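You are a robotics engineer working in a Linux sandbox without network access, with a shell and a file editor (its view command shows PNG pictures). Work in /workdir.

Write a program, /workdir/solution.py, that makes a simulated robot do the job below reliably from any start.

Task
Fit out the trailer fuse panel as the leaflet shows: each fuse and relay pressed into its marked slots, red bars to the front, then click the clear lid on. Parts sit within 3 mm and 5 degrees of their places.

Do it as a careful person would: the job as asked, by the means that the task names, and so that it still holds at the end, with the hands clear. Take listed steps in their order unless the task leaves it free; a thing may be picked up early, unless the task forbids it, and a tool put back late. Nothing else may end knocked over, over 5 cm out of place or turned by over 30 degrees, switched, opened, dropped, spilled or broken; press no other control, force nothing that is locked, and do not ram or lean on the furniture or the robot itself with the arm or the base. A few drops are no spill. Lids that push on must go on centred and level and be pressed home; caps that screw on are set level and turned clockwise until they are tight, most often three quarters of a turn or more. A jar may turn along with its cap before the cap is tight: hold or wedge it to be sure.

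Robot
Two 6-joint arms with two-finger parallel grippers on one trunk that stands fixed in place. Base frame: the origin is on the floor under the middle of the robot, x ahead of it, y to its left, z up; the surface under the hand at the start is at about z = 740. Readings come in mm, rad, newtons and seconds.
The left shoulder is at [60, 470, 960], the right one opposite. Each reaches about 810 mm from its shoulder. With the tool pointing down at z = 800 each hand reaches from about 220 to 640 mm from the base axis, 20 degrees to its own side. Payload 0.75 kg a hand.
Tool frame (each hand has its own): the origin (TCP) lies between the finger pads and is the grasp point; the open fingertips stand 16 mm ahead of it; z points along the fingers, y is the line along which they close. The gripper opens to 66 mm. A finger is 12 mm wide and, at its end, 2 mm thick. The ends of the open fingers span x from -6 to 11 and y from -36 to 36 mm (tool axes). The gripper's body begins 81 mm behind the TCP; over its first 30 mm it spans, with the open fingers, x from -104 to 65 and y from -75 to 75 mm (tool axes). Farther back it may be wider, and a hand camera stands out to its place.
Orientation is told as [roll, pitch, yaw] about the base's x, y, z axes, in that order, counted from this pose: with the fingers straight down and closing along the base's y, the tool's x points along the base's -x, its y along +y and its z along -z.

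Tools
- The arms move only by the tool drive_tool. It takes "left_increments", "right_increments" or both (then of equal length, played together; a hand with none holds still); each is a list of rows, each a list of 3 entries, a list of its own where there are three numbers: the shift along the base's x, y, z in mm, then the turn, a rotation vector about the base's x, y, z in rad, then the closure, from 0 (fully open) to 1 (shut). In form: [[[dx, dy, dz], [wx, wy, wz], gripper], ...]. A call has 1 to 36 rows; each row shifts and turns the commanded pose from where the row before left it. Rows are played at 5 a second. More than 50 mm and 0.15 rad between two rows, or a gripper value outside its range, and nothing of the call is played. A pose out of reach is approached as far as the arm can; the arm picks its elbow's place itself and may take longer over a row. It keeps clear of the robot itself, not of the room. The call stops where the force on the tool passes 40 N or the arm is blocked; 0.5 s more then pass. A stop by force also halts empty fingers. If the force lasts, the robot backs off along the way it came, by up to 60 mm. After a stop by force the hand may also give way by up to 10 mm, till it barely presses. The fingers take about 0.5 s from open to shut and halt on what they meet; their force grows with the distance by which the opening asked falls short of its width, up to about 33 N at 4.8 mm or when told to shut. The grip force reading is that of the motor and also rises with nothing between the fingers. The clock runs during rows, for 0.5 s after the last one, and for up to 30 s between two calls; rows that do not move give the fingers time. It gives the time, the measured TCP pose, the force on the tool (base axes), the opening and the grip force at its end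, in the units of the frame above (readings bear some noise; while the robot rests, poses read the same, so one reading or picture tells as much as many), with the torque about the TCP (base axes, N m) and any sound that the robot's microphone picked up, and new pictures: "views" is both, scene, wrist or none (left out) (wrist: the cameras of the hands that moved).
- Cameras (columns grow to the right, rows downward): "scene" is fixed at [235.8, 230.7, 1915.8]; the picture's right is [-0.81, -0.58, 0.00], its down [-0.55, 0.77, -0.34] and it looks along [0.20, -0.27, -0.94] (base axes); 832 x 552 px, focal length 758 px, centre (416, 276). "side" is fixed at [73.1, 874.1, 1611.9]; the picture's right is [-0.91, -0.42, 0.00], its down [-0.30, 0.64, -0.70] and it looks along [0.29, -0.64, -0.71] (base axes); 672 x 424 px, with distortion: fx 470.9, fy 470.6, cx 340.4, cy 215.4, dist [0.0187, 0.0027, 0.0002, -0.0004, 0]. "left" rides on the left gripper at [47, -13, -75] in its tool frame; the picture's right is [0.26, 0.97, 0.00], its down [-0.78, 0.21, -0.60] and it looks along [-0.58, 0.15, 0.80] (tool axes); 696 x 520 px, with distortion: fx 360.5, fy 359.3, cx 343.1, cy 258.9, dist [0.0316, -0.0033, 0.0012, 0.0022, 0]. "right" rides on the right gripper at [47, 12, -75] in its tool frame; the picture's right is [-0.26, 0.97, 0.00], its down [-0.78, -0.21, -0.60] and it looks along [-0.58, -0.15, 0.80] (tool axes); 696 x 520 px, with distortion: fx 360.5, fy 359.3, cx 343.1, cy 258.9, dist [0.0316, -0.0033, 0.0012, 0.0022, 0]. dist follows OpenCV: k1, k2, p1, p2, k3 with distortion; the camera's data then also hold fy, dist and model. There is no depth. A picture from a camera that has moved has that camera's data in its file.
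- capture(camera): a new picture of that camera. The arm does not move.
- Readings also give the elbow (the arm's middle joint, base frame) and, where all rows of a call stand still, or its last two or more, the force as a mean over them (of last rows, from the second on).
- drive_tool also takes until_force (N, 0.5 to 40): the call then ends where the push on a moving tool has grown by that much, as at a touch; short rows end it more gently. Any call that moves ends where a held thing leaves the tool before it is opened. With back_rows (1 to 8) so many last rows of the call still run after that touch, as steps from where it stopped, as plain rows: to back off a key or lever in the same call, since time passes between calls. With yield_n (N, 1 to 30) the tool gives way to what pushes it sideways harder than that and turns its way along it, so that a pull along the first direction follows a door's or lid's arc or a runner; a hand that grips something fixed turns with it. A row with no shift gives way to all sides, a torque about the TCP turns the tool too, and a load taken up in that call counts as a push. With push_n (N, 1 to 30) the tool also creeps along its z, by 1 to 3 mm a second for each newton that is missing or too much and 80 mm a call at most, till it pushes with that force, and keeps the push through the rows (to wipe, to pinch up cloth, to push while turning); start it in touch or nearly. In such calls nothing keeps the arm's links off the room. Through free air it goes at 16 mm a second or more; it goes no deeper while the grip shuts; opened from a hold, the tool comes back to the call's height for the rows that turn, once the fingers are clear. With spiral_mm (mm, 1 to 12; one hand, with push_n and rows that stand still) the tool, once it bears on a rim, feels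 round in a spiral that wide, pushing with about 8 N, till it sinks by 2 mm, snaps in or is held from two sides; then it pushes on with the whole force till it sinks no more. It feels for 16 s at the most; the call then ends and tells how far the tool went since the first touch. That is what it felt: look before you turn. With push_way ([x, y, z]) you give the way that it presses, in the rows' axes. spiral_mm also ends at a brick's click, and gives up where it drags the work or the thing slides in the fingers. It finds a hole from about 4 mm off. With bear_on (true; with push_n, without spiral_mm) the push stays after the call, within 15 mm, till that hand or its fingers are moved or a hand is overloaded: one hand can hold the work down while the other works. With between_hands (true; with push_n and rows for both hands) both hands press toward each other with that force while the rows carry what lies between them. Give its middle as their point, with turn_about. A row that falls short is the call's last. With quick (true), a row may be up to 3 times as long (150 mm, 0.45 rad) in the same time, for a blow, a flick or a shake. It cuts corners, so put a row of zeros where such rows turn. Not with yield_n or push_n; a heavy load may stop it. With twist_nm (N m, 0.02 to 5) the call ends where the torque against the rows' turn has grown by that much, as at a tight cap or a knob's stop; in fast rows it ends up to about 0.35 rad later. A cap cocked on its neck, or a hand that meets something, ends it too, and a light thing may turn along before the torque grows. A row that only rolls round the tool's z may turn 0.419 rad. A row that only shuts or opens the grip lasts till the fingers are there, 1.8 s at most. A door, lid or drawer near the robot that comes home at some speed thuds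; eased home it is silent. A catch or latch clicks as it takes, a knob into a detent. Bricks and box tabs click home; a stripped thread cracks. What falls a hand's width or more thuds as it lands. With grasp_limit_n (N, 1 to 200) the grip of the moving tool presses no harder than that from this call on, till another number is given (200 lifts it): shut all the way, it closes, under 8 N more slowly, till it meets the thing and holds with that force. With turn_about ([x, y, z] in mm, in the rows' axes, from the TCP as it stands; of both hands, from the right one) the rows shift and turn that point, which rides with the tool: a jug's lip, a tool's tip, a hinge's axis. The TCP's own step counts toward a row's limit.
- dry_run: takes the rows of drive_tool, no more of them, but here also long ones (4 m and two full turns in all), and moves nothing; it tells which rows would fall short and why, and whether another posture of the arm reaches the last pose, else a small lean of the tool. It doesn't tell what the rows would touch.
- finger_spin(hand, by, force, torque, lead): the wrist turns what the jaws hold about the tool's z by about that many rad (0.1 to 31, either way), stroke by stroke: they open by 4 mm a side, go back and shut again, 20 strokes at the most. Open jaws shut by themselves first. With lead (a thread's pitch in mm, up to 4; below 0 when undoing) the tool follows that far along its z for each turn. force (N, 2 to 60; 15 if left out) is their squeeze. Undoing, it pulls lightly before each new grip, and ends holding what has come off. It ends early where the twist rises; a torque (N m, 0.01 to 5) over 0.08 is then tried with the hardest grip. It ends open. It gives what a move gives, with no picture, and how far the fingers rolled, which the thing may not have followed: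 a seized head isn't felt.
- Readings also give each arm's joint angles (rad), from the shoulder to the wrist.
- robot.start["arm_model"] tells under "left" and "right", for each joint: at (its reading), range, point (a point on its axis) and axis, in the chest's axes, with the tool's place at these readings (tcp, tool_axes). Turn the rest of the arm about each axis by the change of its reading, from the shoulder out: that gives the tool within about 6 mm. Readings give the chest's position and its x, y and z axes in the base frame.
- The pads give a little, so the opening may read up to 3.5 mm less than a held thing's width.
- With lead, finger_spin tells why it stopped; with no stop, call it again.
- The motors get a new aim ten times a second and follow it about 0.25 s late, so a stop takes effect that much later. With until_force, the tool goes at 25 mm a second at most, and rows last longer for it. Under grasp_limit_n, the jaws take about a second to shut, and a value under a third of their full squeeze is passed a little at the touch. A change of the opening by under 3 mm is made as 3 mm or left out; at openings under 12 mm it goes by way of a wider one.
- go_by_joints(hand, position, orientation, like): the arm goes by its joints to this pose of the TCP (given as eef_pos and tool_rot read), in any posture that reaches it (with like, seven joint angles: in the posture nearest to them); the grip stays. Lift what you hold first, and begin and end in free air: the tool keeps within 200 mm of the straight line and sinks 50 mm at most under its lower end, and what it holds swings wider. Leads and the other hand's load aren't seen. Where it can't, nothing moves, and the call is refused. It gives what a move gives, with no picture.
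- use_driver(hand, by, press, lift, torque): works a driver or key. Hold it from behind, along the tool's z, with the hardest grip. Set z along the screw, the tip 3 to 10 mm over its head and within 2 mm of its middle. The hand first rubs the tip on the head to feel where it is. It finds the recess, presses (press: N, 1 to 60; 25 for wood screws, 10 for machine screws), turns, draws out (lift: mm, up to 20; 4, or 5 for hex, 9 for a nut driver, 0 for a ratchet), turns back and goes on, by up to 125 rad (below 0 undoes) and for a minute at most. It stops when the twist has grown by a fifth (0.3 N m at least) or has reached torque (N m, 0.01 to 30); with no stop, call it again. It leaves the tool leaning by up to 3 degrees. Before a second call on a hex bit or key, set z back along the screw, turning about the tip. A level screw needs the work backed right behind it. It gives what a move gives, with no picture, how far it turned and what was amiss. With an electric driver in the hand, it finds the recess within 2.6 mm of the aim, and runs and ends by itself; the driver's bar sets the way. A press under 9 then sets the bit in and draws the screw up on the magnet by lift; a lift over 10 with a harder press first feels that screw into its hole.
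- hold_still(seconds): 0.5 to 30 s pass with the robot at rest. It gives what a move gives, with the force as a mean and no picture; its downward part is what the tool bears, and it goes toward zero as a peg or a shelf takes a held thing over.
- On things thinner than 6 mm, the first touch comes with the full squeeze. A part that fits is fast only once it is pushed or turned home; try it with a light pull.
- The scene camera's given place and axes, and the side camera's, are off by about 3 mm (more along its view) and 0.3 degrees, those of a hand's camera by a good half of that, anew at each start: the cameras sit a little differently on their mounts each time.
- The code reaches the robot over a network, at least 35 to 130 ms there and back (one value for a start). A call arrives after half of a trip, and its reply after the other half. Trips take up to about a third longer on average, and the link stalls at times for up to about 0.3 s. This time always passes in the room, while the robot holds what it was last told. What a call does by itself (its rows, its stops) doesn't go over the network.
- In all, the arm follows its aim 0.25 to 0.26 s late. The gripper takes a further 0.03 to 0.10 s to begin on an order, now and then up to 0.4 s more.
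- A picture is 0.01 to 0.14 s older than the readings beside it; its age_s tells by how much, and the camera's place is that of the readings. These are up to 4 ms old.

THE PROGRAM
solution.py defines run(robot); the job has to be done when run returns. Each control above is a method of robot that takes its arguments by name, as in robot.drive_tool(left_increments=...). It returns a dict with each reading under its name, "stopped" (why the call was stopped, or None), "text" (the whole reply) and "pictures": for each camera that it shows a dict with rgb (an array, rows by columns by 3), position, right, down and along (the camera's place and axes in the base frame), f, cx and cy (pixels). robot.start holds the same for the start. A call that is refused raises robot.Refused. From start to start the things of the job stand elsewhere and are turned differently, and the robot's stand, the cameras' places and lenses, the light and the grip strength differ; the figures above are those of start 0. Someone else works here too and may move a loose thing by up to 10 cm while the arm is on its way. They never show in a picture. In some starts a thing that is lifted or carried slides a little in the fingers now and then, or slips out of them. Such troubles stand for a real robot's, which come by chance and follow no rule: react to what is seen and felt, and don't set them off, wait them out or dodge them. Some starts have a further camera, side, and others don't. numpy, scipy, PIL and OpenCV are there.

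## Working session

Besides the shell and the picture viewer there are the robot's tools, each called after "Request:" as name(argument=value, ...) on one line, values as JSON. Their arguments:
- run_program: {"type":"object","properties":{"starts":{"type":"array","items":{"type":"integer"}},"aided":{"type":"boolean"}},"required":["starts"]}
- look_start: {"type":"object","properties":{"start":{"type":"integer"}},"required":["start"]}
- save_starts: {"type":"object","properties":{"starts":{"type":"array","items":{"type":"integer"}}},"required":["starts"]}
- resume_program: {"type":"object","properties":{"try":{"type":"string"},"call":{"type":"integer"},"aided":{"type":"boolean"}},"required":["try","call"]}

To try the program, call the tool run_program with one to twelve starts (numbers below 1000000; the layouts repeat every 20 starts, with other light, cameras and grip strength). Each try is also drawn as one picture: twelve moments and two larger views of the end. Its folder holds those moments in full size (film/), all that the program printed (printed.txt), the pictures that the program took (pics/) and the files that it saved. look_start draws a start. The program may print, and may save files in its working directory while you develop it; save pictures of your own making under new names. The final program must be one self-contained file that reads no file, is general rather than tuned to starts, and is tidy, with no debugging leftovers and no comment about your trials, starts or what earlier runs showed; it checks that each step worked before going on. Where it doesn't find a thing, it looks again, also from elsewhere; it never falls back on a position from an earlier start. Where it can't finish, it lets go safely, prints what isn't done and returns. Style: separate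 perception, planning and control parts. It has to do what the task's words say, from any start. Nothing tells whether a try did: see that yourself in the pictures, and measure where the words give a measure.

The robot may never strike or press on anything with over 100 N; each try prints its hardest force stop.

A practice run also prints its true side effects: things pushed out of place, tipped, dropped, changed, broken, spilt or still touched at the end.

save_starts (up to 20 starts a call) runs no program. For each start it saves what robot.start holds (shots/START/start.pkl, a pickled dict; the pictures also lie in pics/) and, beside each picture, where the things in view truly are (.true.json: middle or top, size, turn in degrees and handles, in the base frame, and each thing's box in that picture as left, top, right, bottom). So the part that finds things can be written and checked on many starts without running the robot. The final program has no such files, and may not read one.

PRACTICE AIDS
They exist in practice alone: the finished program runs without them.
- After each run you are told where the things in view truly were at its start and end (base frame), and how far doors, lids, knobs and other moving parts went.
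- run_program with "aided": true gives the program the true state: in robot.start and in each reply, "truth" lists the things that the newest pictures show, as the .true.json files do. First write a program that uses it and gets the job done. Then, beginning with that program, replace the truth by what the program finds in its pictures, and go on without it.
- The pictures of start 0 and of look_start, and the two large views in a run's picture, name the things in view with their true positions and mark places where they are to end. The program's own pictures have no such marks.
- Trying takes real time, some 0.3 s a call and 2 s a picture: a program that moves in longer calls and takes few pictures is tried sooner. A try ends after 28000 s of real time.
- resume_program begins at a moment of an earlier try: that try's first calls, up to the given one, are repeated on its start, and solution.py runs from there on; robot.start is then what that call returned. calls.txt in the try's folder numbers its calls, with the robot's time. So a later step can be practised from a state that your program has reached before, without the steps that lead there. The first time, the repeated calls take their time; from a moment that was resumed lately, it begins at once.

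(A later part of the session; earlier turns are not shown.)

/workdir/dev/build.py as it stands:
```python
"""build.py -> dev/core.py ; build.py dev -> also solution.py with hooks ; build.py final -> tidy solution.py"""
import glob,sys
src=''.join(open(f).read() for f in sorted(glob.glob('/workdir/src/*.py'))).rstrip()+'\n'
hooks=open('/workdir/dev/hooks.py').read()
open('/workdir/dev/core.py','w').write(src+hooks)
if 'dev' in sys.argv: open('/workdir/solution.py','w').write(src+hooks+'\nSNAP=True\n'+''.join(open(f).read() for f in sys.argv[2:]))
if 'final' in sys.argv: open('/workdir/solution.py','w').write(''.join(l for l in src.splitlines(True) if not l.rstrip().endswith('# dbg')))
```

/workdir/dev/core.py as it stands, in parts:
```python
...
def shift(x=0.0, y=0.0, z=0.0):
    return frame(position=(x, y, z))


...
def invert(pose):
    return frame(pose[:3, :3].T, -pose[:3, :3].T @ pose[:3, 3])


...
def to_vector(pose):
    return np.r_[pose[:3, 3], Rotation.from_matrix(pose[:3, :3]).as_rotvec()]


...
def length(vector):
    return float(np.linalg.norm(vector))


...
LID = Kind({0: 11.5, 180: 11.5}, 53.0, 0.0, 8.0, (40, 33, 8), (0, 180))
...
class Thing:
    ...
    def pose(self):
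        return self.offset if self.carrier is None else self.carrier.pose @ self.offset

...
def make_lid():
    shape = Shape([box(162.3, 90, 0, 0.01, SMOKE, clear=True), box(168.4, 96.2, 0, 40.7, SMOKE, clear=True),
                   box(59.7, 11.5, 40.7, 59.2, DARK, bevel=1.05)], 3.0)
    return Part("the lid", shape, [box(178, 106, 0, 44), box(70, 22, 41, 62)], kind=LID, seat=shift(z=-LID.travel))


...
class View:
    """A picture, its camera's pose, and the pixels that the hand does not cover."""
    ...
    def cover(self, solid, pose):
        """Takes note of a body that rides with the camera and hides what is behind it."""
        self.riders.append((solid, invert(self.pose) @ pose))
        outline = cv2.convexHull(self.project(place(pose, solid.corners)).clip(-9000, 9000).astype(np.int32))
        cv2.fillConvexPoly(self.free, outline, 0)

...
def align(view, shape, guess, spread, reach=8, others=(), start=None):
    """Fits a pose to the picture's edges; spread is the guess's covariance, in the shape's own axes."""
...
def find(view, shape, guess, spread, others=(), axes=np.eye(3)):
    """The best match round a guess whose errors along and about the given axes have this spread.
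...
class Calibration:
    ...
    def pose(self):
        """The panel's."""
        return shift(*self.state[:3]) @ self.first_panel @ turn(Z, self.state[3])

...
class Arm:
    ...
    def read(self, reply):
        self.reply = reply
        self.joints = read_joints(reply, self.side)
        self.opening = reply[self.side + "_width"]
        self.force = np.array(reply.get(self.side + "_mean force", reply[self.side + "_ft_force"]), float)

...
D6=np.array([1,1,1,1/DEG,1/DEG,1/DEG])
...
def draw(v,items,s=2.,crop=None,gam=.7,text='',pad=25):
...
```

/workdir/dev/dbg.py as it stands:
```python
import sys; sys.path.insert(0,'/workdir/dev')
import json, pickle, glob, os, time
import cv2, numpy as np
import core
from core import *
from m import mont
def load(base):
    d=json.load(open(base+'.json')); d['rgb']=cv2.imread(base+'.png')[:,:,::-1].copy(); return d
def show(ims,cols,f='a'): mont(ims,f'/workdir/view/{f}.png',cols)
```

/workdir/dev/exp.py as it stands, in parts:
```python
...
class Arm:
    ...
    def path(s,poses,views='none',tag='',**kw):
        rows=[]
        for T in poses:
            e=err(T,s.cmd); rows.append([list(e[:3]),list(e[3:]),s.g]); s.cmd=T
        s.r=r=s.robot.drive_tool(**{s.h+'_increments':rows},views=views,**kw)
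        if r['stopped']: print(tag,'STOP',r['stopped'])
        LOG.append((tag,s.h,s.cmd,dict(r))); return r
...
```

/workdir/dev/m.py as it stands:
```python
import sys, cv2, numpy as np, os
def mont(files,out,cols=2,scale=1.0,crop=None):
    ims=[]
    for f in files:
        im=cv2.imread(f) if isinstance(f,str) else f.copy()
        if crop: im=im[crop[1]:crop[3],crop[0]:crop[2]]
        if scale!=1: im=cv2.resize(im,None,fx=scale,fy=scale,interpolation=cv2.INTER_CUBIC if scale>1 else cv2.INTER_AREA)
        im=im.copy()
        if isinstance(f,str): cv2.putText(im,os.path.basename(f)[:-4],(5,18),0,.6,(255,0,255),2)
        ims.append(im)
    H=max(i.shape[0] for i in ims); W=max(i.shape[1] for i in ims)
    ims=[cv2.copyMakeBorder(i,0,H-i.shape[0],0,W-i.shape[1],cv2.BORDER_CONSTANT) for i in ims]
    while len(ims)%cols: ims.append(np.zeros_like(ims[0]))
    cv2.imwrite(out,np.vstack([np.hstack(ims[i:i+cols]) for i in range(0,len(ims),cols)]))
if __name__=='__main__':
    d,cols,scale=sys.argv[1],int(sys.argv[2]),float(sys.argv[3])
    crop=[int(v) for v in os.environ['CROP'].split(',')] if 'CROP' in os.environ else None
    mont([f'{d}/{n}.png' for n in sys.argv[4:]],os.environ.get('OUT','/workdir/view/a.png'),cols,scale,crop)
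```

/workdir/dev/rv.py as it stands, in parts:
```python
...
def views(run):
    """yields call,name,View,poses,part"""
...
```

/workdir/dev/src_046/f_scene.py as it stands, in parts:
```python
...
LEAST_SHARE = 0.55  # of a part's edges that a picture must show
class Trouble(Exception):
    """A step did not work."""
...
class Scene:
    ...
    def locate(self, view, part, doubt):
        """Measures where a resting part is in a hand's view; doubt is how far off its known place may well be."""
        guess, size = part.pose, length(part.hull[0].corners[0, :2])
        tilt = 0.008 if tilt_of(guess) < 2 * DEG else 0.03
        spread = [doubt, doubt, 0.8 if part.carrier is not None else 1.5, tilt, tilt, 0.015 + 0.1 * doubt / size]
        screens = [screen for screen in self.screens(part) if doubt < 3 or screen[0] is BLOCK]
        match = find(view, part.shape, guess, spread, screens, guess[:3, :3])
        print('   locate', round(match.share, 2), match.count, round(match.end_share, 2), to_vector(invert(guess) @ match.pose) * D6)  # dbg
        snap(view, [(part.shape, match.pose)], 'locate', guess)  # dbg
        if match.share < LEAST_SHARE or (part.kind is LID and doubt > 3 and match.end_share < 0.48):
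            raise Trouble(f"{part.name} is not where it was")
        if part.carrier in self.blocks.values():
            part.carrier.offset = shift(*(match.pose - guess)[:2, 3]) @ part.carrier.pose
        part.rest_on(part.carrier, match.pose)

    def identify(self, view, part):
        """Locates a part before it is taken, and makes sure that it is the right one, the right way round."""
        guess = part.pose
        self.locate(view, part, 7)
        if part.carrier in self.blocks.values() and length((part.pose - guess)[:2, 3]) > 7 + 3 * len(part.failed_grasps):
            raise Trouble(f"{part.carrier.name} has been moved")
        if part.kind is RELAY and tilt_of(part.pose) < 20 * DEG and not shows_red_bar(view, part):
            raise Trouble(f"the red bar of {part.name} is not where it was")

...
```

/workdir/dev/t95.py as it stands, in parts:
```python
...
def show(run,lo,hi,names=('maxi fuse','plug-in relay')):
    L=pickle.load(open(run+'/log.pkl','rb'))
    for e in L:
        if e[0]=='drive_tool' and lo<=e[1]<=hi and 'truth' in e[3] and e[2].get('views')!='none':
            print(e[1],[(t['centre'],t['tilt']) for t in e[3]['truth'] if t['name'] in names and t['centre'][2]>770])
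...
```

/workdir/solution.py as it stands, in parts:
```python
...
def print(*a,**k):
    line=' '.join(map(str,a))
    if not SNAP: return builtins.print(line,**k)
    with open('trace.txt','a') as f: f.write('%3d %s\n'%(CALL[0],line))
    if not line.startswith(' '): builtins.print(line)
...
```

Request:
run_program(starts=[127,125,129], aided=true)

```text
start 127: the program ran to its end; ended at 534 s after 263 calls; force stops 0; side effects: none; picture: runs/048_start127/film.png
truly, at the start (base frame, mm): plug-in relay middle [313.0, -245.0, 767.0], turned 23.0 degrees; plug-in relay middle [372.0, -220.0, 767.0], turned -67.0 degrees; plug-in relay middle [254.0, -270.0, 767.0], turned -157.0 degrees; maxi fuse middle [442.0, 161.0, 765.0], turned -71.0 degrees; maxi fuse middle [355.0, 131.0, 765.0], turned -71.0 degrees; maxi fuse middle [486.0, 176.0, 765.0], turned -71.0 degrees; maxi fuse middle [399.0, 146.0, 765.0], turned -71.0 degrees; clear panel lid middle [266.0, -20.0, 770.0], turned -89.0 degrees; wooden relay block middle [313.0, -245.0, 750.0], turned -67.0 degrees; wooden fuse block middle [421.0, 154.0, 750.0], turned -71.0 degrees; fuse panel leaflet middle [648.0, 81.0, 873.0], turned -91.0 degrees; banded short socket middle [310.0, 385.0, 759.0], turned -61.0 degrees
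truly, at the end (base frame, mm): plug-in relay middle [424.0, 21.0, 778.0], turned -89.0 degrees; plug-in relay middle [424.0, -30.0, 778.0], turned -90.0 degrees; plug-in relay middle [424.0, -83.0, 778.0], turned -89.0 degrees; maxi fuse middle [379.0, 27.0, 775.0], turned -90.0 degrees; maxi fuse middle [379.0, -11.0, 775.0], turned -90.0 degrees; maxi fuse middle [379.0, -49.0, 775.0], turned -90.0 degrees; maxi fuse middle [379.0, -87.0, 775.0], turned -90.0 degrees; clear panel lid middle [400.0, -30.0, 792.0], turned -90.0 degrees; banded short socket middle [320.0, 450.0, 759.0], turned -135.0 degrees; banded short socket middle [310.0, 385.0, 759.0], turned -61.0 degrees; banded short socket middle [395.0, 445.0, 759.0], turned -93.0 degrees; banded short socket middle [385.0, 380.0, 759.0], turned -77.0 degrees; banded deep socket middle [480.0, 450.0, 778.0], turned -125.0 degrees; socket holder middle [410.0, 670.0, 753.0], turned -90.0 degrees; banded deep socket middle [470.0, 380.0, 778.0], turned -109.0 degrees; wooden relay block middle [306.0, -250.0, 750.0], turned -66.0 degrees
All relays, fuses and the lid are fitted.

start 125: the program ran to its end; ended at 542 s after 262 calls; force stops 0; side effects: none; picture: runs/048_start125/film.png
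truly, at the start (base frame, mm): plug-in relay middle [355.0, -372.0, 767.0], turned -16.0 degrees; plug-in relay middle [416.0, -390.0, 767.0], turned -106.0 degrees; plug-in relay middle [293.0, -355.0, 767.0], turned 164.0 degrees; maxi fuse middle [405.0, 14.0, 765.0], turned -102.0 degrees; maxi fuse middle [315.0, 33.0, 765.0], turned -102.0 degrees; maxi fuse middle [450.0, 5.0, 765.0], turned -102.0 degrees; maxi fuse middle [360.0, 24.0, 765.0], turned -102.0 degrees; clear panel lid middle [309.0, -186.0, 770.0], turned 99.0 degrees; wooden fuse block middle [383.0, 19.0, 750.0], turned -102.0 degrees; wooden relay block middle [355.0, -372.0, 750.0], turned -106.0 degrees; banded short socket middle [360.0, 235.0, 759.0], turned -61.0 degrees; banded short socket middle [435.0, 230.0, 759.0], turned -77.0 degrees; banded deep socket middle [520.0, 230.0, 778.0], turned -109.0 degrees; banded short socket middle [370.0, 300.0, 759.0], turned -135.0 degrees; banded short socket middle [445.0, 295.0, 759.0], turned -93.0 degrees; fuse panel leaflet middle [694.0, -213.0, 873.0], turned -99.0 degrees
truly, at the end (base frame, mm): plug-in relay middle [474.0, -128.0, 778.0], turned -90.0 degrees; plug-in relay middle [474.0, -180.0, 778.0], turned -90.0 degrees; plug-in relay middle [474.0, -232.0, 777.0], turned -90.0 degrees; maxi fuse middle [429.0, -123.0, 775.0], turned -90.0 degrees; maxi fuse middle [429.0, -161.0, 775.0], turned -90.0 degrees; maxi fuse middle [429.0, -200.0, 775.0], turned -90.0 degrees; maxi fuse middle [429.0, -237.0, 775.0], turned -90.0 degrees; clear panel lid middle [450.0, -180.0, 792.0], turned 90.0 degrees; wooden relay block middle [347.0, -375.0, 750.0], turned -106.0 degrees; socket holder middle [460.0, 520.0, 753.0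], turned -90.0 degrees; banded short socket middle [370.0, 300.0, 759.0], turned -135.0 degrees; banded short socket middle [445.0, 295.0, 759.0], turned -93.0 degrees; banded short socket middle [360.0, 235.0, 759.0], turned -61.0 degrees; banded short socket middle [435.0, 230.0, 759.0], turned -77.0 degrees; banded deep socket middle [530.0, 300.0, 778.0], turned -125.0 degrees
All relays, fuses and the lid are fitted.

start 129: the program ran to its end; ended at 532 s after 265 calls; force stops 0; side effects: none; picture: runs/048_start129/film.png
truly, at the start (base frame, mm): plug-in relay middle [372.0, -160.0, 767.0], turned 8.0 degrees; plug-in relay middle [436.0, -151.0, 767.0], turned -82.0 degrees; plug-in relay middle [309.0, -169.0, 767.0], turned -172.0 degrees; maxi fuse middle [437.0, 242.0, 765.0], turned -78.0 degrees; maxi fuse middle [348.0, 223.0, 765.0], turned -78.0 degrees; maxi fuse middle [482.0, 252.0, 765.0], turned -78.0 degrees; maxi fuse middle [392.0, 232.0, 765.0], turned -78.0 degrees; clear panel lid middle [300.0, -6.0, 770.0], turned -90.0 degrees; wooden relay block middle [372.0, -160.0, 750.0], turned -82.0 degrees; wooden fuse block middle [415.0, 237.0, 750.0], turned -78.0 degrees
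truly, at the end (base frame, mm): plug-in relay middle [474.0, 72.0, 778.0], turned -90.0 degrees; plug-in relay middle [474.0, 20.0, 778.0], turned -90.0 degrees; plug-in relay middle [474.0, -32.0, 778.0], turned -90.0 degrees; maxi fuse middle [429.0, 77.0, 775.0], turned -90.0 degrees; maxi fuse middle [429.0, 38.0, 775.0], turned -90.0 degrees; maxi fuse middle [429.0, 1.0, 775.0], turned -90.0 degrees; maxi fuse middle [429.0, -38.0, 775.0], turned -90.0 degrees; clear panel lid middle [450.0, 20.0, 792.0], turned -90.0 degrees; banded short socket middle [370.0, 500.0, 759.0], turned -135.0 degrees; banded short socket middle [360.0, 435.0, 759.0], turned -61.0 degrees; banded short socket middle [445.0, 495.0, 759.0], turned -93.0 degrees; banded short socket middle [435.0, 430.0, 759.0], turned -77.0 degrees; banded deep socket middle [530.0, 500.0, 778.0], turned -125.0 degrees; banded deep socket middle [520.0, 430.0, 778.0], turned -109.0 degrees; socket holder middle [460.0, 720.0, 753.0], turned -90.0 degrees; wooden fuse block middle [397.0, 241.0, 750.0], turned -78.0 degrees
All relays, fuses and the lid are fitted.
```

```bash
cd /workdir; cp dev/final_b.py solution.py; sed -n '/== the lid/,$p' runs/048_start127/trace.txt | cut -c1-130; cat > dev/t97.py <<'E'
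from dbg import *
for run,lo in (('047_start127',277),('048_start127',277)):
    for f in sorted(glob.glob(f'/workdir/runs/{run}/pics/*_right.json')):
        n=int(os.path.basename(f)[:3])
        if n<lo: continue
        d=json.load(open(f)); print(run[:3],n,np.array(d['position']),np.array(d['along'])*100,np.array(d['right'])*100)
E
python3 dev/t97.py
```

```text
227   == the lid right [ -1.6   0.   61.4  15.7  -0.  179.3]
232    locate 0.8 303 0.83 [-1.3 -1.5  0.3  0.1  0.1 -0.6]
234    locate 0.77 251 0.53 [-0.1 -0.2  0.4 -0.   0.1 -0. ]
234    reach [ 0.8  1.1 -0.5  0.1  0.1  0. ] [-0.5  0.4  1.4]
235    shut 11.3 [0.  1.3 3.7]
237    hold 0.83 229 [-0.3  0.2 -0.1  0.2  0.4  0. ]
237    place True [ 0.  0. -8.  0.  0.  0.]
240    panel (np.float64(0.88), np.int64(61), array([-0. , -0.2,  0. , -0. ,  0. ,  0. ]))
240    hold 0.72 200 [-0.2  0.2  0.   0.2  0.4 -0. ]
240    hover [ 6.5  0.5  3.3 -0.1 -1.6  0.3]
242    panel (np.float64(0.9), np.int64(71), array([-0.2, -0. ,  0. , -0. ,  0. ,  0. ]))
242    hold 0.73 202 [ 0.2  0.2  0.3  0.3  0.2 -0. ]
242    hover [ 0.4 -0.7 -0.6  0.2  0.3 -0.4]
244    panel (np.float64(0.92), np.int64(60), array([ 0. , -0.2, -0. ,  0. ,  0. ,  0. ]))
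244    hold 0.82 196 [-1.4  0.6 -0.7  0.4  0.3 -0.1]
244    hover [-0.4 -0.7  1.   0.1 -0.  -0. ]
245    peck [ 0.1 -2.1  0.7 -0.1  0.2 -0.1] [-0.6 -0.8  3.7]
246    panel (np.float64(0.79), np.int64(53), array([-0.1, -0.2,  0. , -0. ,  0. , -0. ]))
246    hold 0.75 158 [ 0.3 -0.5  0.6 -0.3  0.2 -0.1]
247    peck [-0.8  1.3 -0.4 -0.  -0.2 -0.2] [ 0.7 -0.4  4.2]
248    peck [ 1.2 -0.1 -0.3  0.  -0.3 -0.3] [-0.6  0.5  5.5]
249    panel (np.float64(0.81), np.int64(54), array([ 0.,  0., -0., -0.,  0.,  0.]))
249    hold 0.75 159 [ 0.4 -0.4  0.6 -0.3  0.2 -0.2]
250    peck [ 0.8 -0.2  1.2  0.  -0.2 -0.2] [ 0.   1.5 -0.3]
251    sink [ 0.7 -0.   5.4  0.  -0.3 -0.2] [-0.4  0.6  0.9]
252    panel (np.float64(0.89), np.int64(54), array([ 0. , -0.3,  0.1, -0. ,  0. , -0. ]))
252    hold 0.7 113 [-0.4  0.2  0.2  0.2  0.8 -0.2]
253    push 1 0 [-1.  -1.6 -1.1 -0.9  0.4 -0.1] [2.1 2.2 8.7]
254    push 3 0 [-1.  -1.5 -1.3 -0.9  0.4 -0.1] [-1.3 -0.5  9.5]
255    push 6 0 [-0.9 -1.5 -1.2 -0.9  0.4 -0.1] [-0.6 -0.4 11.2]
256    push 10 0 [-1.1 -1.6 -1.1 -1.   0.4 -0.2] [ 0.  -0.1 16.4]
257    push 14 0 [-0.9 -1.4 -1.  -1.   0.3 -0.2] [-0.7 -0.1 18.1]
258    !! drive_tool None ['heard: snap']
258    push 18 0 [-0.6 -1.1  0.1 -0.9  0.3 -0.2] [ 0.1  0.5 23.2]
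259    eased [-0.4 -1.  -0.  -0.7  0.1 -0.1] [-2.  -1.8  2.9]
262    panel (np.float64(0.9), np.int64(70), array([ 0. , -0.4,  0. ,  0. ,  0. , -0. ]))
262    locate 0.72 163 0.81 [-0.1 -0.3  0.5 -0.6 -0.   0.1]
262    left at [-0.3  0.1  0.5 -0.   0.6  0.1]
263 All relays, fuses and the lid are fitted.
263    cpu 49 s
047 277 [259.3 -86.5 903.6] [ 13.6  71.1 -69. ] [-96.4  25.5   7.4]
047 279 [240.6 -99.7 867.4] [ 13.6  71.3 -68.8] [-96.4  25.5   7.3]
047 282 [ 239.2 -104.7  897.9] [ 12.1  68.6 -71.7] [-96.4  25.3   8. ]
047 286 [388.9 -88.  935.7] [ 12.8  70.6 -69.6] [-95.5  27.6  10.5]
047 288 [388.9 -88.5 932.4] [ 14.1  70.9 -69.1] [-95.9  27.1   8.2]
047 290 [390.7 -90.  912.3] [ 14.5  71.5 -68.4] [-96.   27.    7.9]
047 292 [388.7 -70.2 917.8] [ 16.4  63.3 -75.6] [-95.8  28.7   3.3]
047 295 [388.4 -74.7 915.6] [ 16.   63.3 -75.7] [-95.7  28.9   4. ]
047 298 [387.9 -72.4 916.9] [ 15.7  61.4 -77.4] [-95.8  28.6   3.2]
047 302 [388.4 -67.5 915. ] [ 15.2  60.9 -77.9] [-96.   28.    3.1]
047 305 [386.9 -66.6 917.3] [ 14.6  61.1 -77.8] [-96.1  27.4   3.5]
047 308 [386.8 -67.7 917.2] [ 14.5  61.4 -77.6] [-96.1  27.5   3.8]
047 311 [384.  -74.4 914.4] [ 14.4  65.6 -74.1] [-96.1  27.2   5.4]
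047 315 [385.2 -76.3 913.5] [ 13.7  66.5 -73.4] [-96.2  26.6   6.2]
047 318 [386.3 -73.8 922.2] [ 11.8  62.1 -77.5] [-96.   27.    6.9]
047 321 [387.3 -53.7 941.4] [ 12.   49.8 -85.9] [-95.4  29.8   3.9]
047 323 [388.8 -56.6 939.6] [ 13.4  50.  -85.5] [-95.5  29.7   2.4]
047 325 [387.  -53.4 932. ] [ 14.9  53.  -83.5] [-95.9  28.2   0.8]
047 327 [388.6 -57.8 927.2] [ 16.2  55.9 -81.3] [-95.7  28.9   0.7]
047 330 [390.9 -65.  923.1] [ 15.6  55.5 -81.7] [-95.7  28.9   1.3]
047 340 [ 402.3 -171.2  989.5] [ 10.6  83.7 -53.7] [-97.1  20.3  12.5]
047 342 [ 325.8  -70.7 1022.3] [ 61.   21.7 -76.2] [-31.2  95.    2.1]
047 344 [292.2  43.7 989.1] [ 63.7 -52.8 -56.1] [65.5 75.5  3.2]
047 351 [ 402.3 -167.7  900.3] [  9.5  98.2 -16.6] [-95.4  13.7  26.8]
047 353 [ 400.3 -152.1  865.4] [ 10.5  97.7 -18.6] [-95.2  15.3  26.5]
047 356 [ 397.1 -157.   894. ] [  9.9  97.2 -21.2] [-94.7  15.8  28.1]
047 359 [ 391.3 -111.5  922.5] [ 14.6  90.4 -40.1] [-95.8  23.1  17.2]
047 361 [ 391.  -112.8  908.4] [ 14.6  90.2 -40.7] [-95.5  23.7  18.2]
047 363 [ 390.8 -113.2  884.3] [ 14.3  90.3 -40.5] [-95.6  23.2  18.1]
047 365 [ 390.4 -113.6  873.6] [ 15.2  90.1 -40.6] [-95.5  24.   17.6]
047 376 [ 387.9 -117.2  886.8] [ 13.9  89.2 -43. ] [-95.2  24.   19.1]
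048 277 [253.6 -86.3 895.9] [ 12.2  68.8 -71.5] [-96.2  25.8   8.5]
048 281 [385.4 -92.  935.3] [ 13.   71.  -69.2] [-95.4  27.9  10.7]
048 283 [388.2 -90.3 931.5] [ 14.4  71.  -69. ] [-96.   27.    7.7]
048 285 [389.4 -91.8 906.4] [ 14.4  70.9 -69.1] [-95.8  27.6   8.3]
048 287 [388.4 -91.  898.2] [ 14.6  71.2 -68.7] [-95.8  27.6   8.2]
048 290 [387.8 -91.  897.9] [ 14.7  71.2 -68.6] [-95.9  27.2   7.7]
048 293 [388.8 -91.2 892.1] [ 14.7  71.2 -68.7] [-95.9  27.3   7.8]
048 304 [386.5 -94.6 907.5] [ 12.3  69.7 -70.7] [-95.9  26.8   9.7]
```

```bash
cd /workdir; cat > dev/t98.py <<'E'
from rv import *
ref=[(mk,poses) for c,name,mk,poses,part in views('/workdir/runs/048_start127') if name=='hold' and c==237][0]
v0=ref[0](); lid=make_lid(); taken=invert(v0.pose)@ref[1][0]
L=pickle.load(open('/workdir/runs/048_start127/log.pkl','rb'))
def view(n):
    pic=load(f'/workdir/runs/047_start127/pics/{n}_right'); v=View(pic)
    for s,o in v0.riders: v.cover(s,v.pose@o)
    return v
v=view(282); m=find(v,lid.shape,v.pose@taken,[2.5,1.5,3,.01,.02,.01]); print(m.share,to_vector(invert(v.pose@taken)@m.pose)*D6); taken=invert(v.pose)@m.pose
ims=[]
for n in (286,288,290,292,295,298,305,311,321):
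    v=view(n); guess=v.pose@taken
    out=[]
    for k,(pitch,sway) in enumerate(((0.02,.007),(.1,.007),(.2,.05))):
        m=find(v,lid.shape,guess,[2.5,1.5,6,sway,pitch,sway],(),guess[:3,:3].T.T)
        print(n,k,round(m.share,2),m.count,round(m.end_share,2),round(m.merit,1),to_vector(invert(guess)@m.pose)*D6)
        if n in (290,292): ims.append(draw(v,[(lid.shape,m.pose)],.66,text=f'{n} {k}'))
show(ims,3)
E
python3 dev/t98.py
```

```text
0.7095588235294118 [ 0.8  0.   1.1  0.   0.1 -0.1]
286 0 0.55 149 0.18 27.7 [-0.6 -0.1 -0.1 -0.  -0.  -0. ]
286 1 0.55 151 0.22 27.6 [-0.7 -0.1 -0.1 -0.  -0.  -0. ]
286 2 0.55 150 0.18 27.7 [-0.6 -0.1 -0.1 -0.  -0.  -0. ]
288 0 0.65 187 0.14 30.7 [ 0.3  4.  -9.   0.6 -0.1 -0.2]
288 1 0.66 190 0.18 30.8 [ 0.3  4.  -9.   0.6 -0.1 -0.2]
288 2 0.66 191 0.19 31.0 [ 0.3  4.  -9.   0.6 -0.2 -0.2]
290 0 0.46 129 0.31 23.8 [ 0.4 -1.7 -8.4  0.2 -0.  -0.4]
290 1 0.53 140 0.13 25.5 [ 0.4  1.4  5.3  2.7  0.  -0.3]
290 2 0.48 136 0.2 25.2 [ 0.2 -0.9 -7.8 -2.9  0.3 -0.5]
292 0 0.33 90 0.25 12.5 [ 0.1 -0.7 -0.4 -0.5  0.1 -0.2]
292 1 0.49 142 0.48 15.4 [-0.7 -2.9 -7.9 -3.7  0.4  1.5]
292 2 0.55 141 0.22 23.3 [ 0.4 -0.1  6.1  1.4  5.8  0.5]
295 0 0.41 111 0.44 15.4 [-1.4 -2.5 -3.7 -0.1  0.4 -0.1]
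295 1 0.38 108 0.35 16.3 [-0.3 -1.5 -4.5 -1.8  0.2  0.1]
295 2 0.53 149 0.3 24.4 [ 0.  -1.4 -5.2 -1.9  4.8  1. ]
298 0 0.4 108 0.37 14.0 [-1.1 -2.4 -3.5 -0.6  0.1 -0.1]
298 1 0.35 100 0.39 13.5 [-0.7 -1.2 -5.8 -2.2  0.1  0.4]
298 2 0.52 145 0.47 22.1 [-0.2 -1.  -5.1 -1.9  4.   1.3]
305 0 0.43 123 0.46 15.9 [-0.3  0.6 -6.6  0.3  0.1  0.5]
305 1 0.4 115 0.46 15.9 [-0.1  0.6 -6.6  0.3  0.2  0.5]
305 2 0.42 119 0.46 20.2 [-0.5  0.6 -6.8  0.4  1.5  1.2]
311 0 0.4 112 0.26 18.5 [-0.   0.9 -3.   0.5  0.3  0.4]
311 1 0.41 113 0.2 18.5 [ 0.2  0.7 -3.2  1.4  0.2  0.4]
311 2 0.46 125 0.25 22.4 [-0.6  1.7  1.   1.6  4.5 -0.5]
321 0 0.4 113 0.29 13.0 [-1.5 -0.6 -6.7 -1.1  0.1  0.3]
321 1 0.32 89 0.27 12.2 [ 0.5 -0.1 -1.6 -0.1 -0.1  0.1]
321 2 0.41 114 0.44 18.3 [0.8 0.2 0.3 1.2 2.6 4.3]
```

```bash
cd /workdir; cat > dev/t98.py <<'E'
from rv import *
ref=[(mk,poses) for c,name,mk,poses,part in views('/workdir/runs/048_start127') if name=='hold' and c==237][0]
v0=ref[0](); lid=make_lid(); taken=invert(v0.pose)@ref[1][0]
def view(n):
    pic=load(f'/workdir/runs/047_start127/pics/{n}_right'); v=View(pic)
    for s,o in v0.riders: v.cover(s,v.pose@o)
    return v
v=view(282); m=find(v,lid.shape,v.pose@taken,[2.5,1.5,3,.01,.02,.01]); taken=invert(v.pose)@m.pose
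if __name__=='__main__':
    ims=[]
    for n in (282,286,288,290,292,305):
        v=view(n); ims.append(draw(v,[(lid.shape,v.pose@taken)],1.,gam=.6,text=f'{n}')[:330,40:660])
    show(ims,2)
E
python3 dev/t98.py
```

```text
(no output)
```

View /workdir/view/a.png

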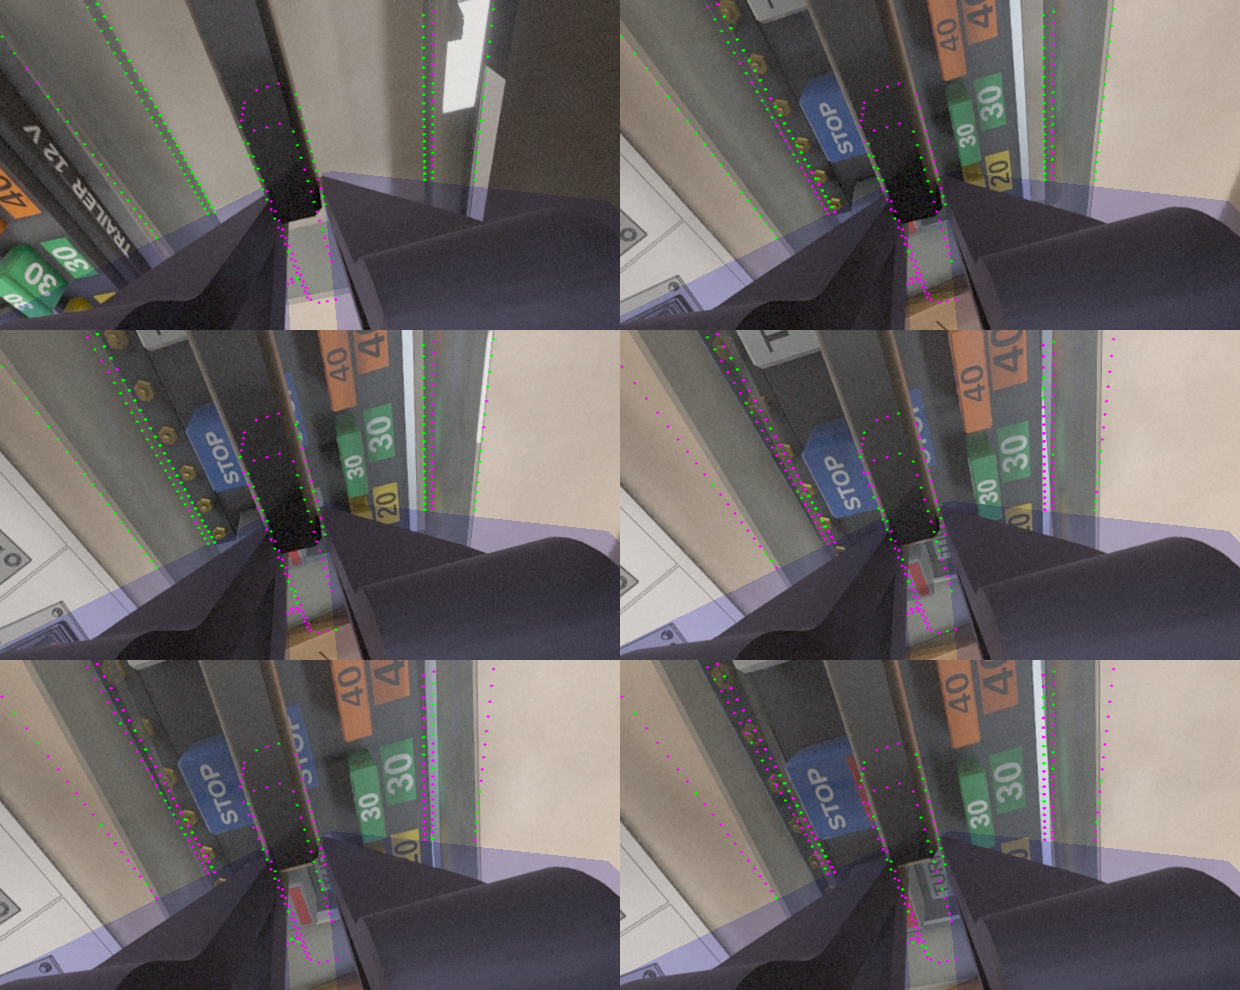

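```bash
cd /workdir; cat > dev/t99.py <<'E'
from rv import *
lid=make_lid()
L=pickle.load(open('/workdir/runs/048_start127/log.pkl','rb'))
E={e[1]:e for e in L if e[0]=='view' and e[2]=='locate'}
e=E[232]; ref=[mk for c,name,mk,poses,part in views('/workdir/runs/048_start127') if name=='locate' and c==232][0]()
pics=sorted(glob.glob('/workdir/runs/048_start127/pics/*_right.json'))
raw=[f for f in pics if np.array_equal(load(f[:-5])['rgb'],ref.rgb.astype(np.uint8))][0]
corr=ref.pose@invert(View(load(raw[:-5])).pose)
guess=e[6]; print(raw,guess[:3,3])
ims=[]
for n in (277,279):
    v=View(load(f'/workdir/runs/047_start127/pics/{n}_right')); v.pose=corr@v.pose
    for s,o in ref.riders: v.cover(s,v.pose@o)
    d=7 if n==277 else .8
    size=length(lid.hull[0].corners[0,:2])
    m=find(v,lid.shape,guess,[d,d,1.5,.008,.008,.015+.1*d/size],(),guess[:3,:3])
    print(n,round(m.share,2),m.count,round(m.end_share,2),to_vector(invert(guess)@m.pose)*D6)
    if n==277:
        for dx in range(-40,60,10):
            mm=align(v,lid.shape,m.pose@shift(dx),[3,3,1.5,.008,.008,.02],6); print('  ',dx,round(mm.share,2),round(mm.end_share,2),round(mm.merit,1),to_vector(invert(guess)@mm.pose)*D6)
    guess=m.pose
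    ims.append(draw(v,[(lid.shape,m.pose)],.9,gam=.6,text=f'{n}'))
show(ims,2)
E
python3 dev/t99.py
```

```text
/workdir/runs/048_start127/pics/272_right.json [268.7 -20.  740. ]
277 0.56 206 0.7 [ 17.3 -17.4   0.1   0.3  -0.1  -0.2]
   -40 0.35 0.08 21.7 [-23.2 -16.9  -1.2  -0.   -0.3  -0.4]
   -30 0.36 0.13 21.3 [-12.7 -17.3   0.1   0.3  -0.   -0.2]
   -20 0.37 0.02 22.5 [ -2.6 -17.3   0.1   0.3   0.   -0.2]
   -10 0.41 0.06 24.1 [  7.1 -17.3   0.    0.3  -0.1  -0.2]
   0 0.56 0.7 33.9 [ 17.3 -17.4   0.2   0.3  -0.1  -0.2]
   10 0.48 0.13 26.1 [ 25.6 -17.4   0.2   0.3  -0.1  -0.2]
   20 0.48 0.07 26.6 [ 37.  -17.5   0.1   0.3  -0.2  -0.3]
   30 0.82 0.86 43.9 [ 50.  -17.5   0.2   0.3  -0.1  -0.3]
   40 0.5 0.08 25.9 [ 56.4 -17.6   0.2   0.3  -0.3  -0.3]
   50 0.44 0.05 22.2 [ 66.8 -17.5  -0.    0.1  -0.2  -0.2]
279 0.58 185 0.11 [ 0.   2.2  0.1 -0.1  0.2 -0.2]
```

View /workdir/view/a.png

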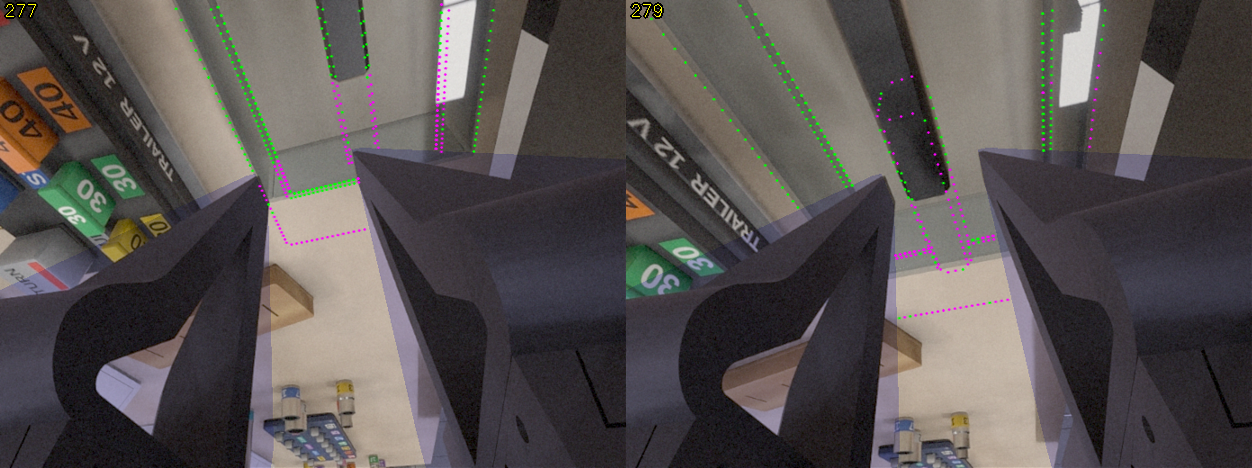

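```bash
cd /workdir; cat > dev/t100.py <<'E'
import glob,re,numpy as np
rows=[];other=[]
for f in sorted(glob.glob('/workdir/runs/0[34]*/trace.txt')):
    if int(f.split('/')[-2][:3])<33: continue
    L=open(f).read().splitlines(); seen=set()
    for i,l in enumerate(L):
        m=re.match(r'\s*\d+\s+== (.*?) (left|right)',l)
        if not m: continue
        again=m[1] in seen; seen.add(m[1])
        for k in L[i+1:i+4]:
            q=re.match(r'\s*\d+\s+locate ([\d.]+) (\d+) ([\d.]+) \[(.*)\]',k)
            if q:
                v=np.array(q[4].split(),float); nxt=[x for x in L[i+1:i+8] if 'Trying' in x]
                r=(f.split('/')[-2],m[1],again,float(q[1]),float(q[3]),round(np.hypot(*v[:2]),1),nxt[0][-28:] if nxt else '')
                (rows if m[1]=='the lid' else other).append(r); break
ok=[r for r in rows if not r[6]]
print(len(rows),len(ok)); print('share',np.percentile([r[3] for r in ok],[0,2,5,25,50,100]),'dev',np.percentile([r[5] for r in ok],[50,75,90,95,100]))
for r in rows:
    if r[3]<.68 or r[5]>5: print(r)
o=[r for r in other if r[2] and not r[6]]
print('others again',len(o),np.percentile([r[5] for r in o],[50,75,90,95,100]))
E
python3 dev/t100.py
```

```text
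70 59
share [0.6   0.62  0.692 0.77  0.79  0.89 ] dev [1.4  2.2  2.82 3.04 3.6 ]
('035_start4', 'the lid', True, 0.31, 0.14, np.float64(1.8), 'the lid is not where it was.')
('035_start7', 'the lid', True, 0.62, 0.6, np.float64(0.8), '')
('041_start16', 'the lid', True, 0.41, 0.12, np.float64(1.2), 'the lid is not where it was.')
('041_start16', 'the lid', True, 0.46, 0.05, np.float64(0.1), 'the lid is not where it was.')
('041_start17', 'the lid', True, 0.62, 0.53, np.float64(0.7), '')
('041_start18', 'the lid', True, 0.45, 0.49, np.float64(6.8), 'the lid is not where it was.')
('041_start18', 'the lid', True, 0.6, 0.48, np.float64(1.4), '')
('044_start104', 'the lid', False, 0.16, 0.21, np.float64(3.6), 'the lid is not where it was.')
others again 200 [0.55  0.925 1.41  1.8   7.5  ]
```

```bash
cd /workdir; cat > dev/t101.py <<'E'
import glob,re,numpy as np
rows=[];left=[]
for f in sorted(glob.glob('/workdir/runs/0[34]*/trace.txt')):
    if int(f.split('/')[-2][:3])<33: continue
    L=open(f).read().splitlines(); lid=False; n=0
    for i,l in enumerate(L):
        if '==' in l: lid='the lid' in l; n=0; shut=False
        if not lid: continue
        shut|='shut' in l
        q=re.match(r'\s*\d+\s+locate ([\d.]+) (\d+) ([\d.]+) \[(.*)\]',l)
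        if q:
            n+=1
            if n>1: (left if shut else rows).append((f.split('/')[-2],l.split()[0],float(q[1]),float(q[3])))
for R in (rows,left):
    print(len(R),np.percentile([r[3] for r in R],[0,2,5,10,25,50,100])); print([r for r in R if r[3]<.4])
E
python3 dev/t101.py
```

```text
73 [0.12   0.3796 0.47   0.534  0.6    0.67   0.91  ]
[('035_start7', '688', 0.38, 0.12), ('036_start60', '353', 0.68, 0.34)]
54 [0.7    0.7806 0.79   0.803  0.845  0.9    1.    ]
[]
```

```bash
cd /workdir; python3 - <<'E'
p='src/f_scene.py'; s=open(p).read()
a='''        if match.share < LEAST_SHARE or (part.kind is LID and doubt > 3 and match.end_share < 0.48):
'''
b='''        if match.share < LEAST_SHARE or (part.kind is LID and match.end_share < (0.48 if doubt > 3 else 0.22)):
'''
assert a in s; s=s.replace(a,b)
a='''        if part.carrier in self.blocks.values() and length((part.pose - guess)[:2, 3]) > 7 + 3 * len(part.failed_grasps):
            raise Trouble(f"{part.carrier.name} has been moved")
'''
b='''        if length((part.pose - guess)[:2, 3]) > 7 + 3 * len(part.failed_grasps):
            raise Trouble(f"{part.name} has been moved")
'''
assert a in s; s=s.replace(a,b)
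open(p,'w').write(s)
E
python3 dev/build.py; for s in 125 129; do ls runs/047_start$s/pics/*_scene.png | xargs -n1 basename | tr '\n' ' '; echo; done
cat > dev/t102.py <<'E'
import cv2,glob,numpy as np,os
rows=[]
for s in (125,129):
    F=sorted(glob.glob(f'/workdir/runs/047_start{s}/pics/*_scene.png')); N=[int(os.path.basename(f)[:3]) for f in F]
    k=[i for i in range(2,len(N)) if N[i]-N[i-1]<18][-1]
    ims=[]
    for f in (F[k-1],F[k]):
        im=cv2.imread(f)[130:430,230:600].copy(); cv2.putText(im,f'{s} '+os.path.basename(f)[:3],(4,18),0,.6,(0,255,255),2); ims.append(im)
    h=[f for f in sorted(glob.glob(f'/workdir/runs/047_start{s}/pics/*.png')) if N[k-1]<int(os.path.basename(f)[:3])<N[k]]
    print(h); ims.append(cv2.resize(cv2.imread(h[-1]),(402,300))); rows.append(np.hstack(ims))
cv2.imwrite('/workdir/view/a.png',np.vstack(rows))
E
python3 dev/t102.py
```

```text
000_scene.png 004_scene.png 031_scene.png 070_scene.png 109_scene.png 146_scene.png 177_scene.png 210_scene.png 221_scene.png 252_scene.png 282_scene.png 
000_scene.png 004_scene.png 031_scene.png 068_scene.png 105_scene.png 140_scene.png 174_scene.png 203_scene.png 237_scene.png 266_scene.png 274_scene.png 
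['/workdir/runs/047_start125/pics/215_right.png', '/workdir/runs/047_start125/pics/217_right.png']
['/workdir/runs/047_start129/pics/271_left.png']
```

View /workdir/view/a.png

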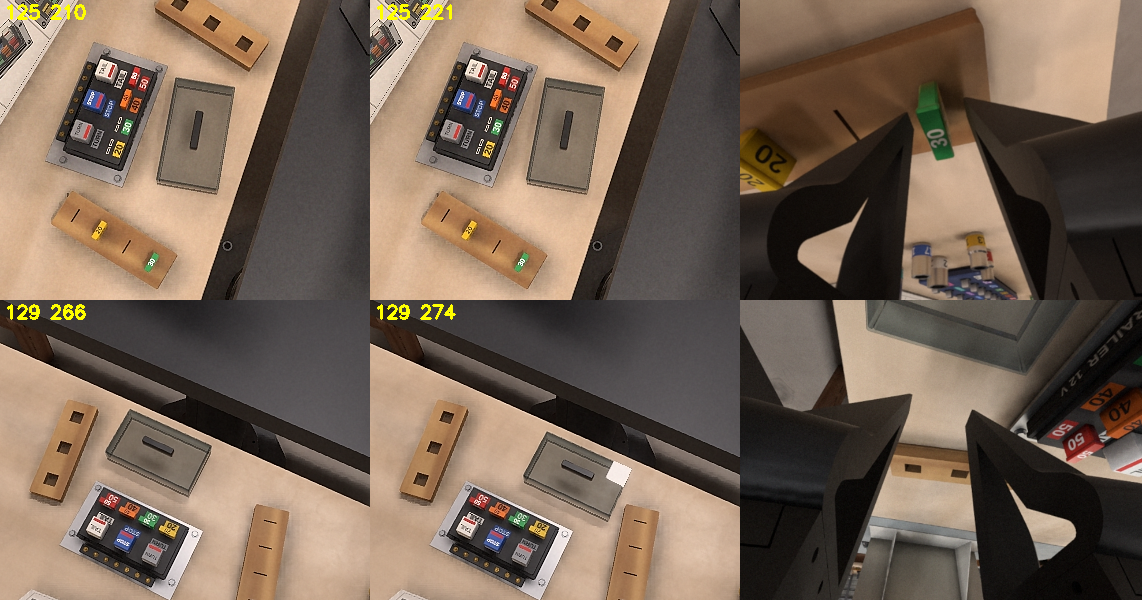

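```bash
cd /workdir; python3 dev/build.py final; cp solution.py dev/final_c.py; cp -r src dev/src_049; diff dev/final_b.py solution.py; awk 'length>128{print FNR": "length}' solution.py; grep -c dbg solution.py
```

```text
1076c1076
<         if match.share < LEAST_SHARE or (part.kind is LID and doubt > 3 and match.end_share < 0.48):
---
>         if match.share < LEAST_SHARE or (part.kind is LID and match.end_share < (0.48 if doubt > 3 else 0.22)):
1086,1087c1086,1087
<         if part.carrier in self.blocks.values() and length((part.pose - guess)[:2, 3]) > 7 + 3 * len(part.failed_grasps):
<             raise Trouble(f"{part.carrier.name} has been moved")
---
>         if length((part.pose - guess)[:2, 3]) > 7 + 3 * len(part.failed_grasps):
>             raise Trouble(f"{part.name} has been moved")
0
```

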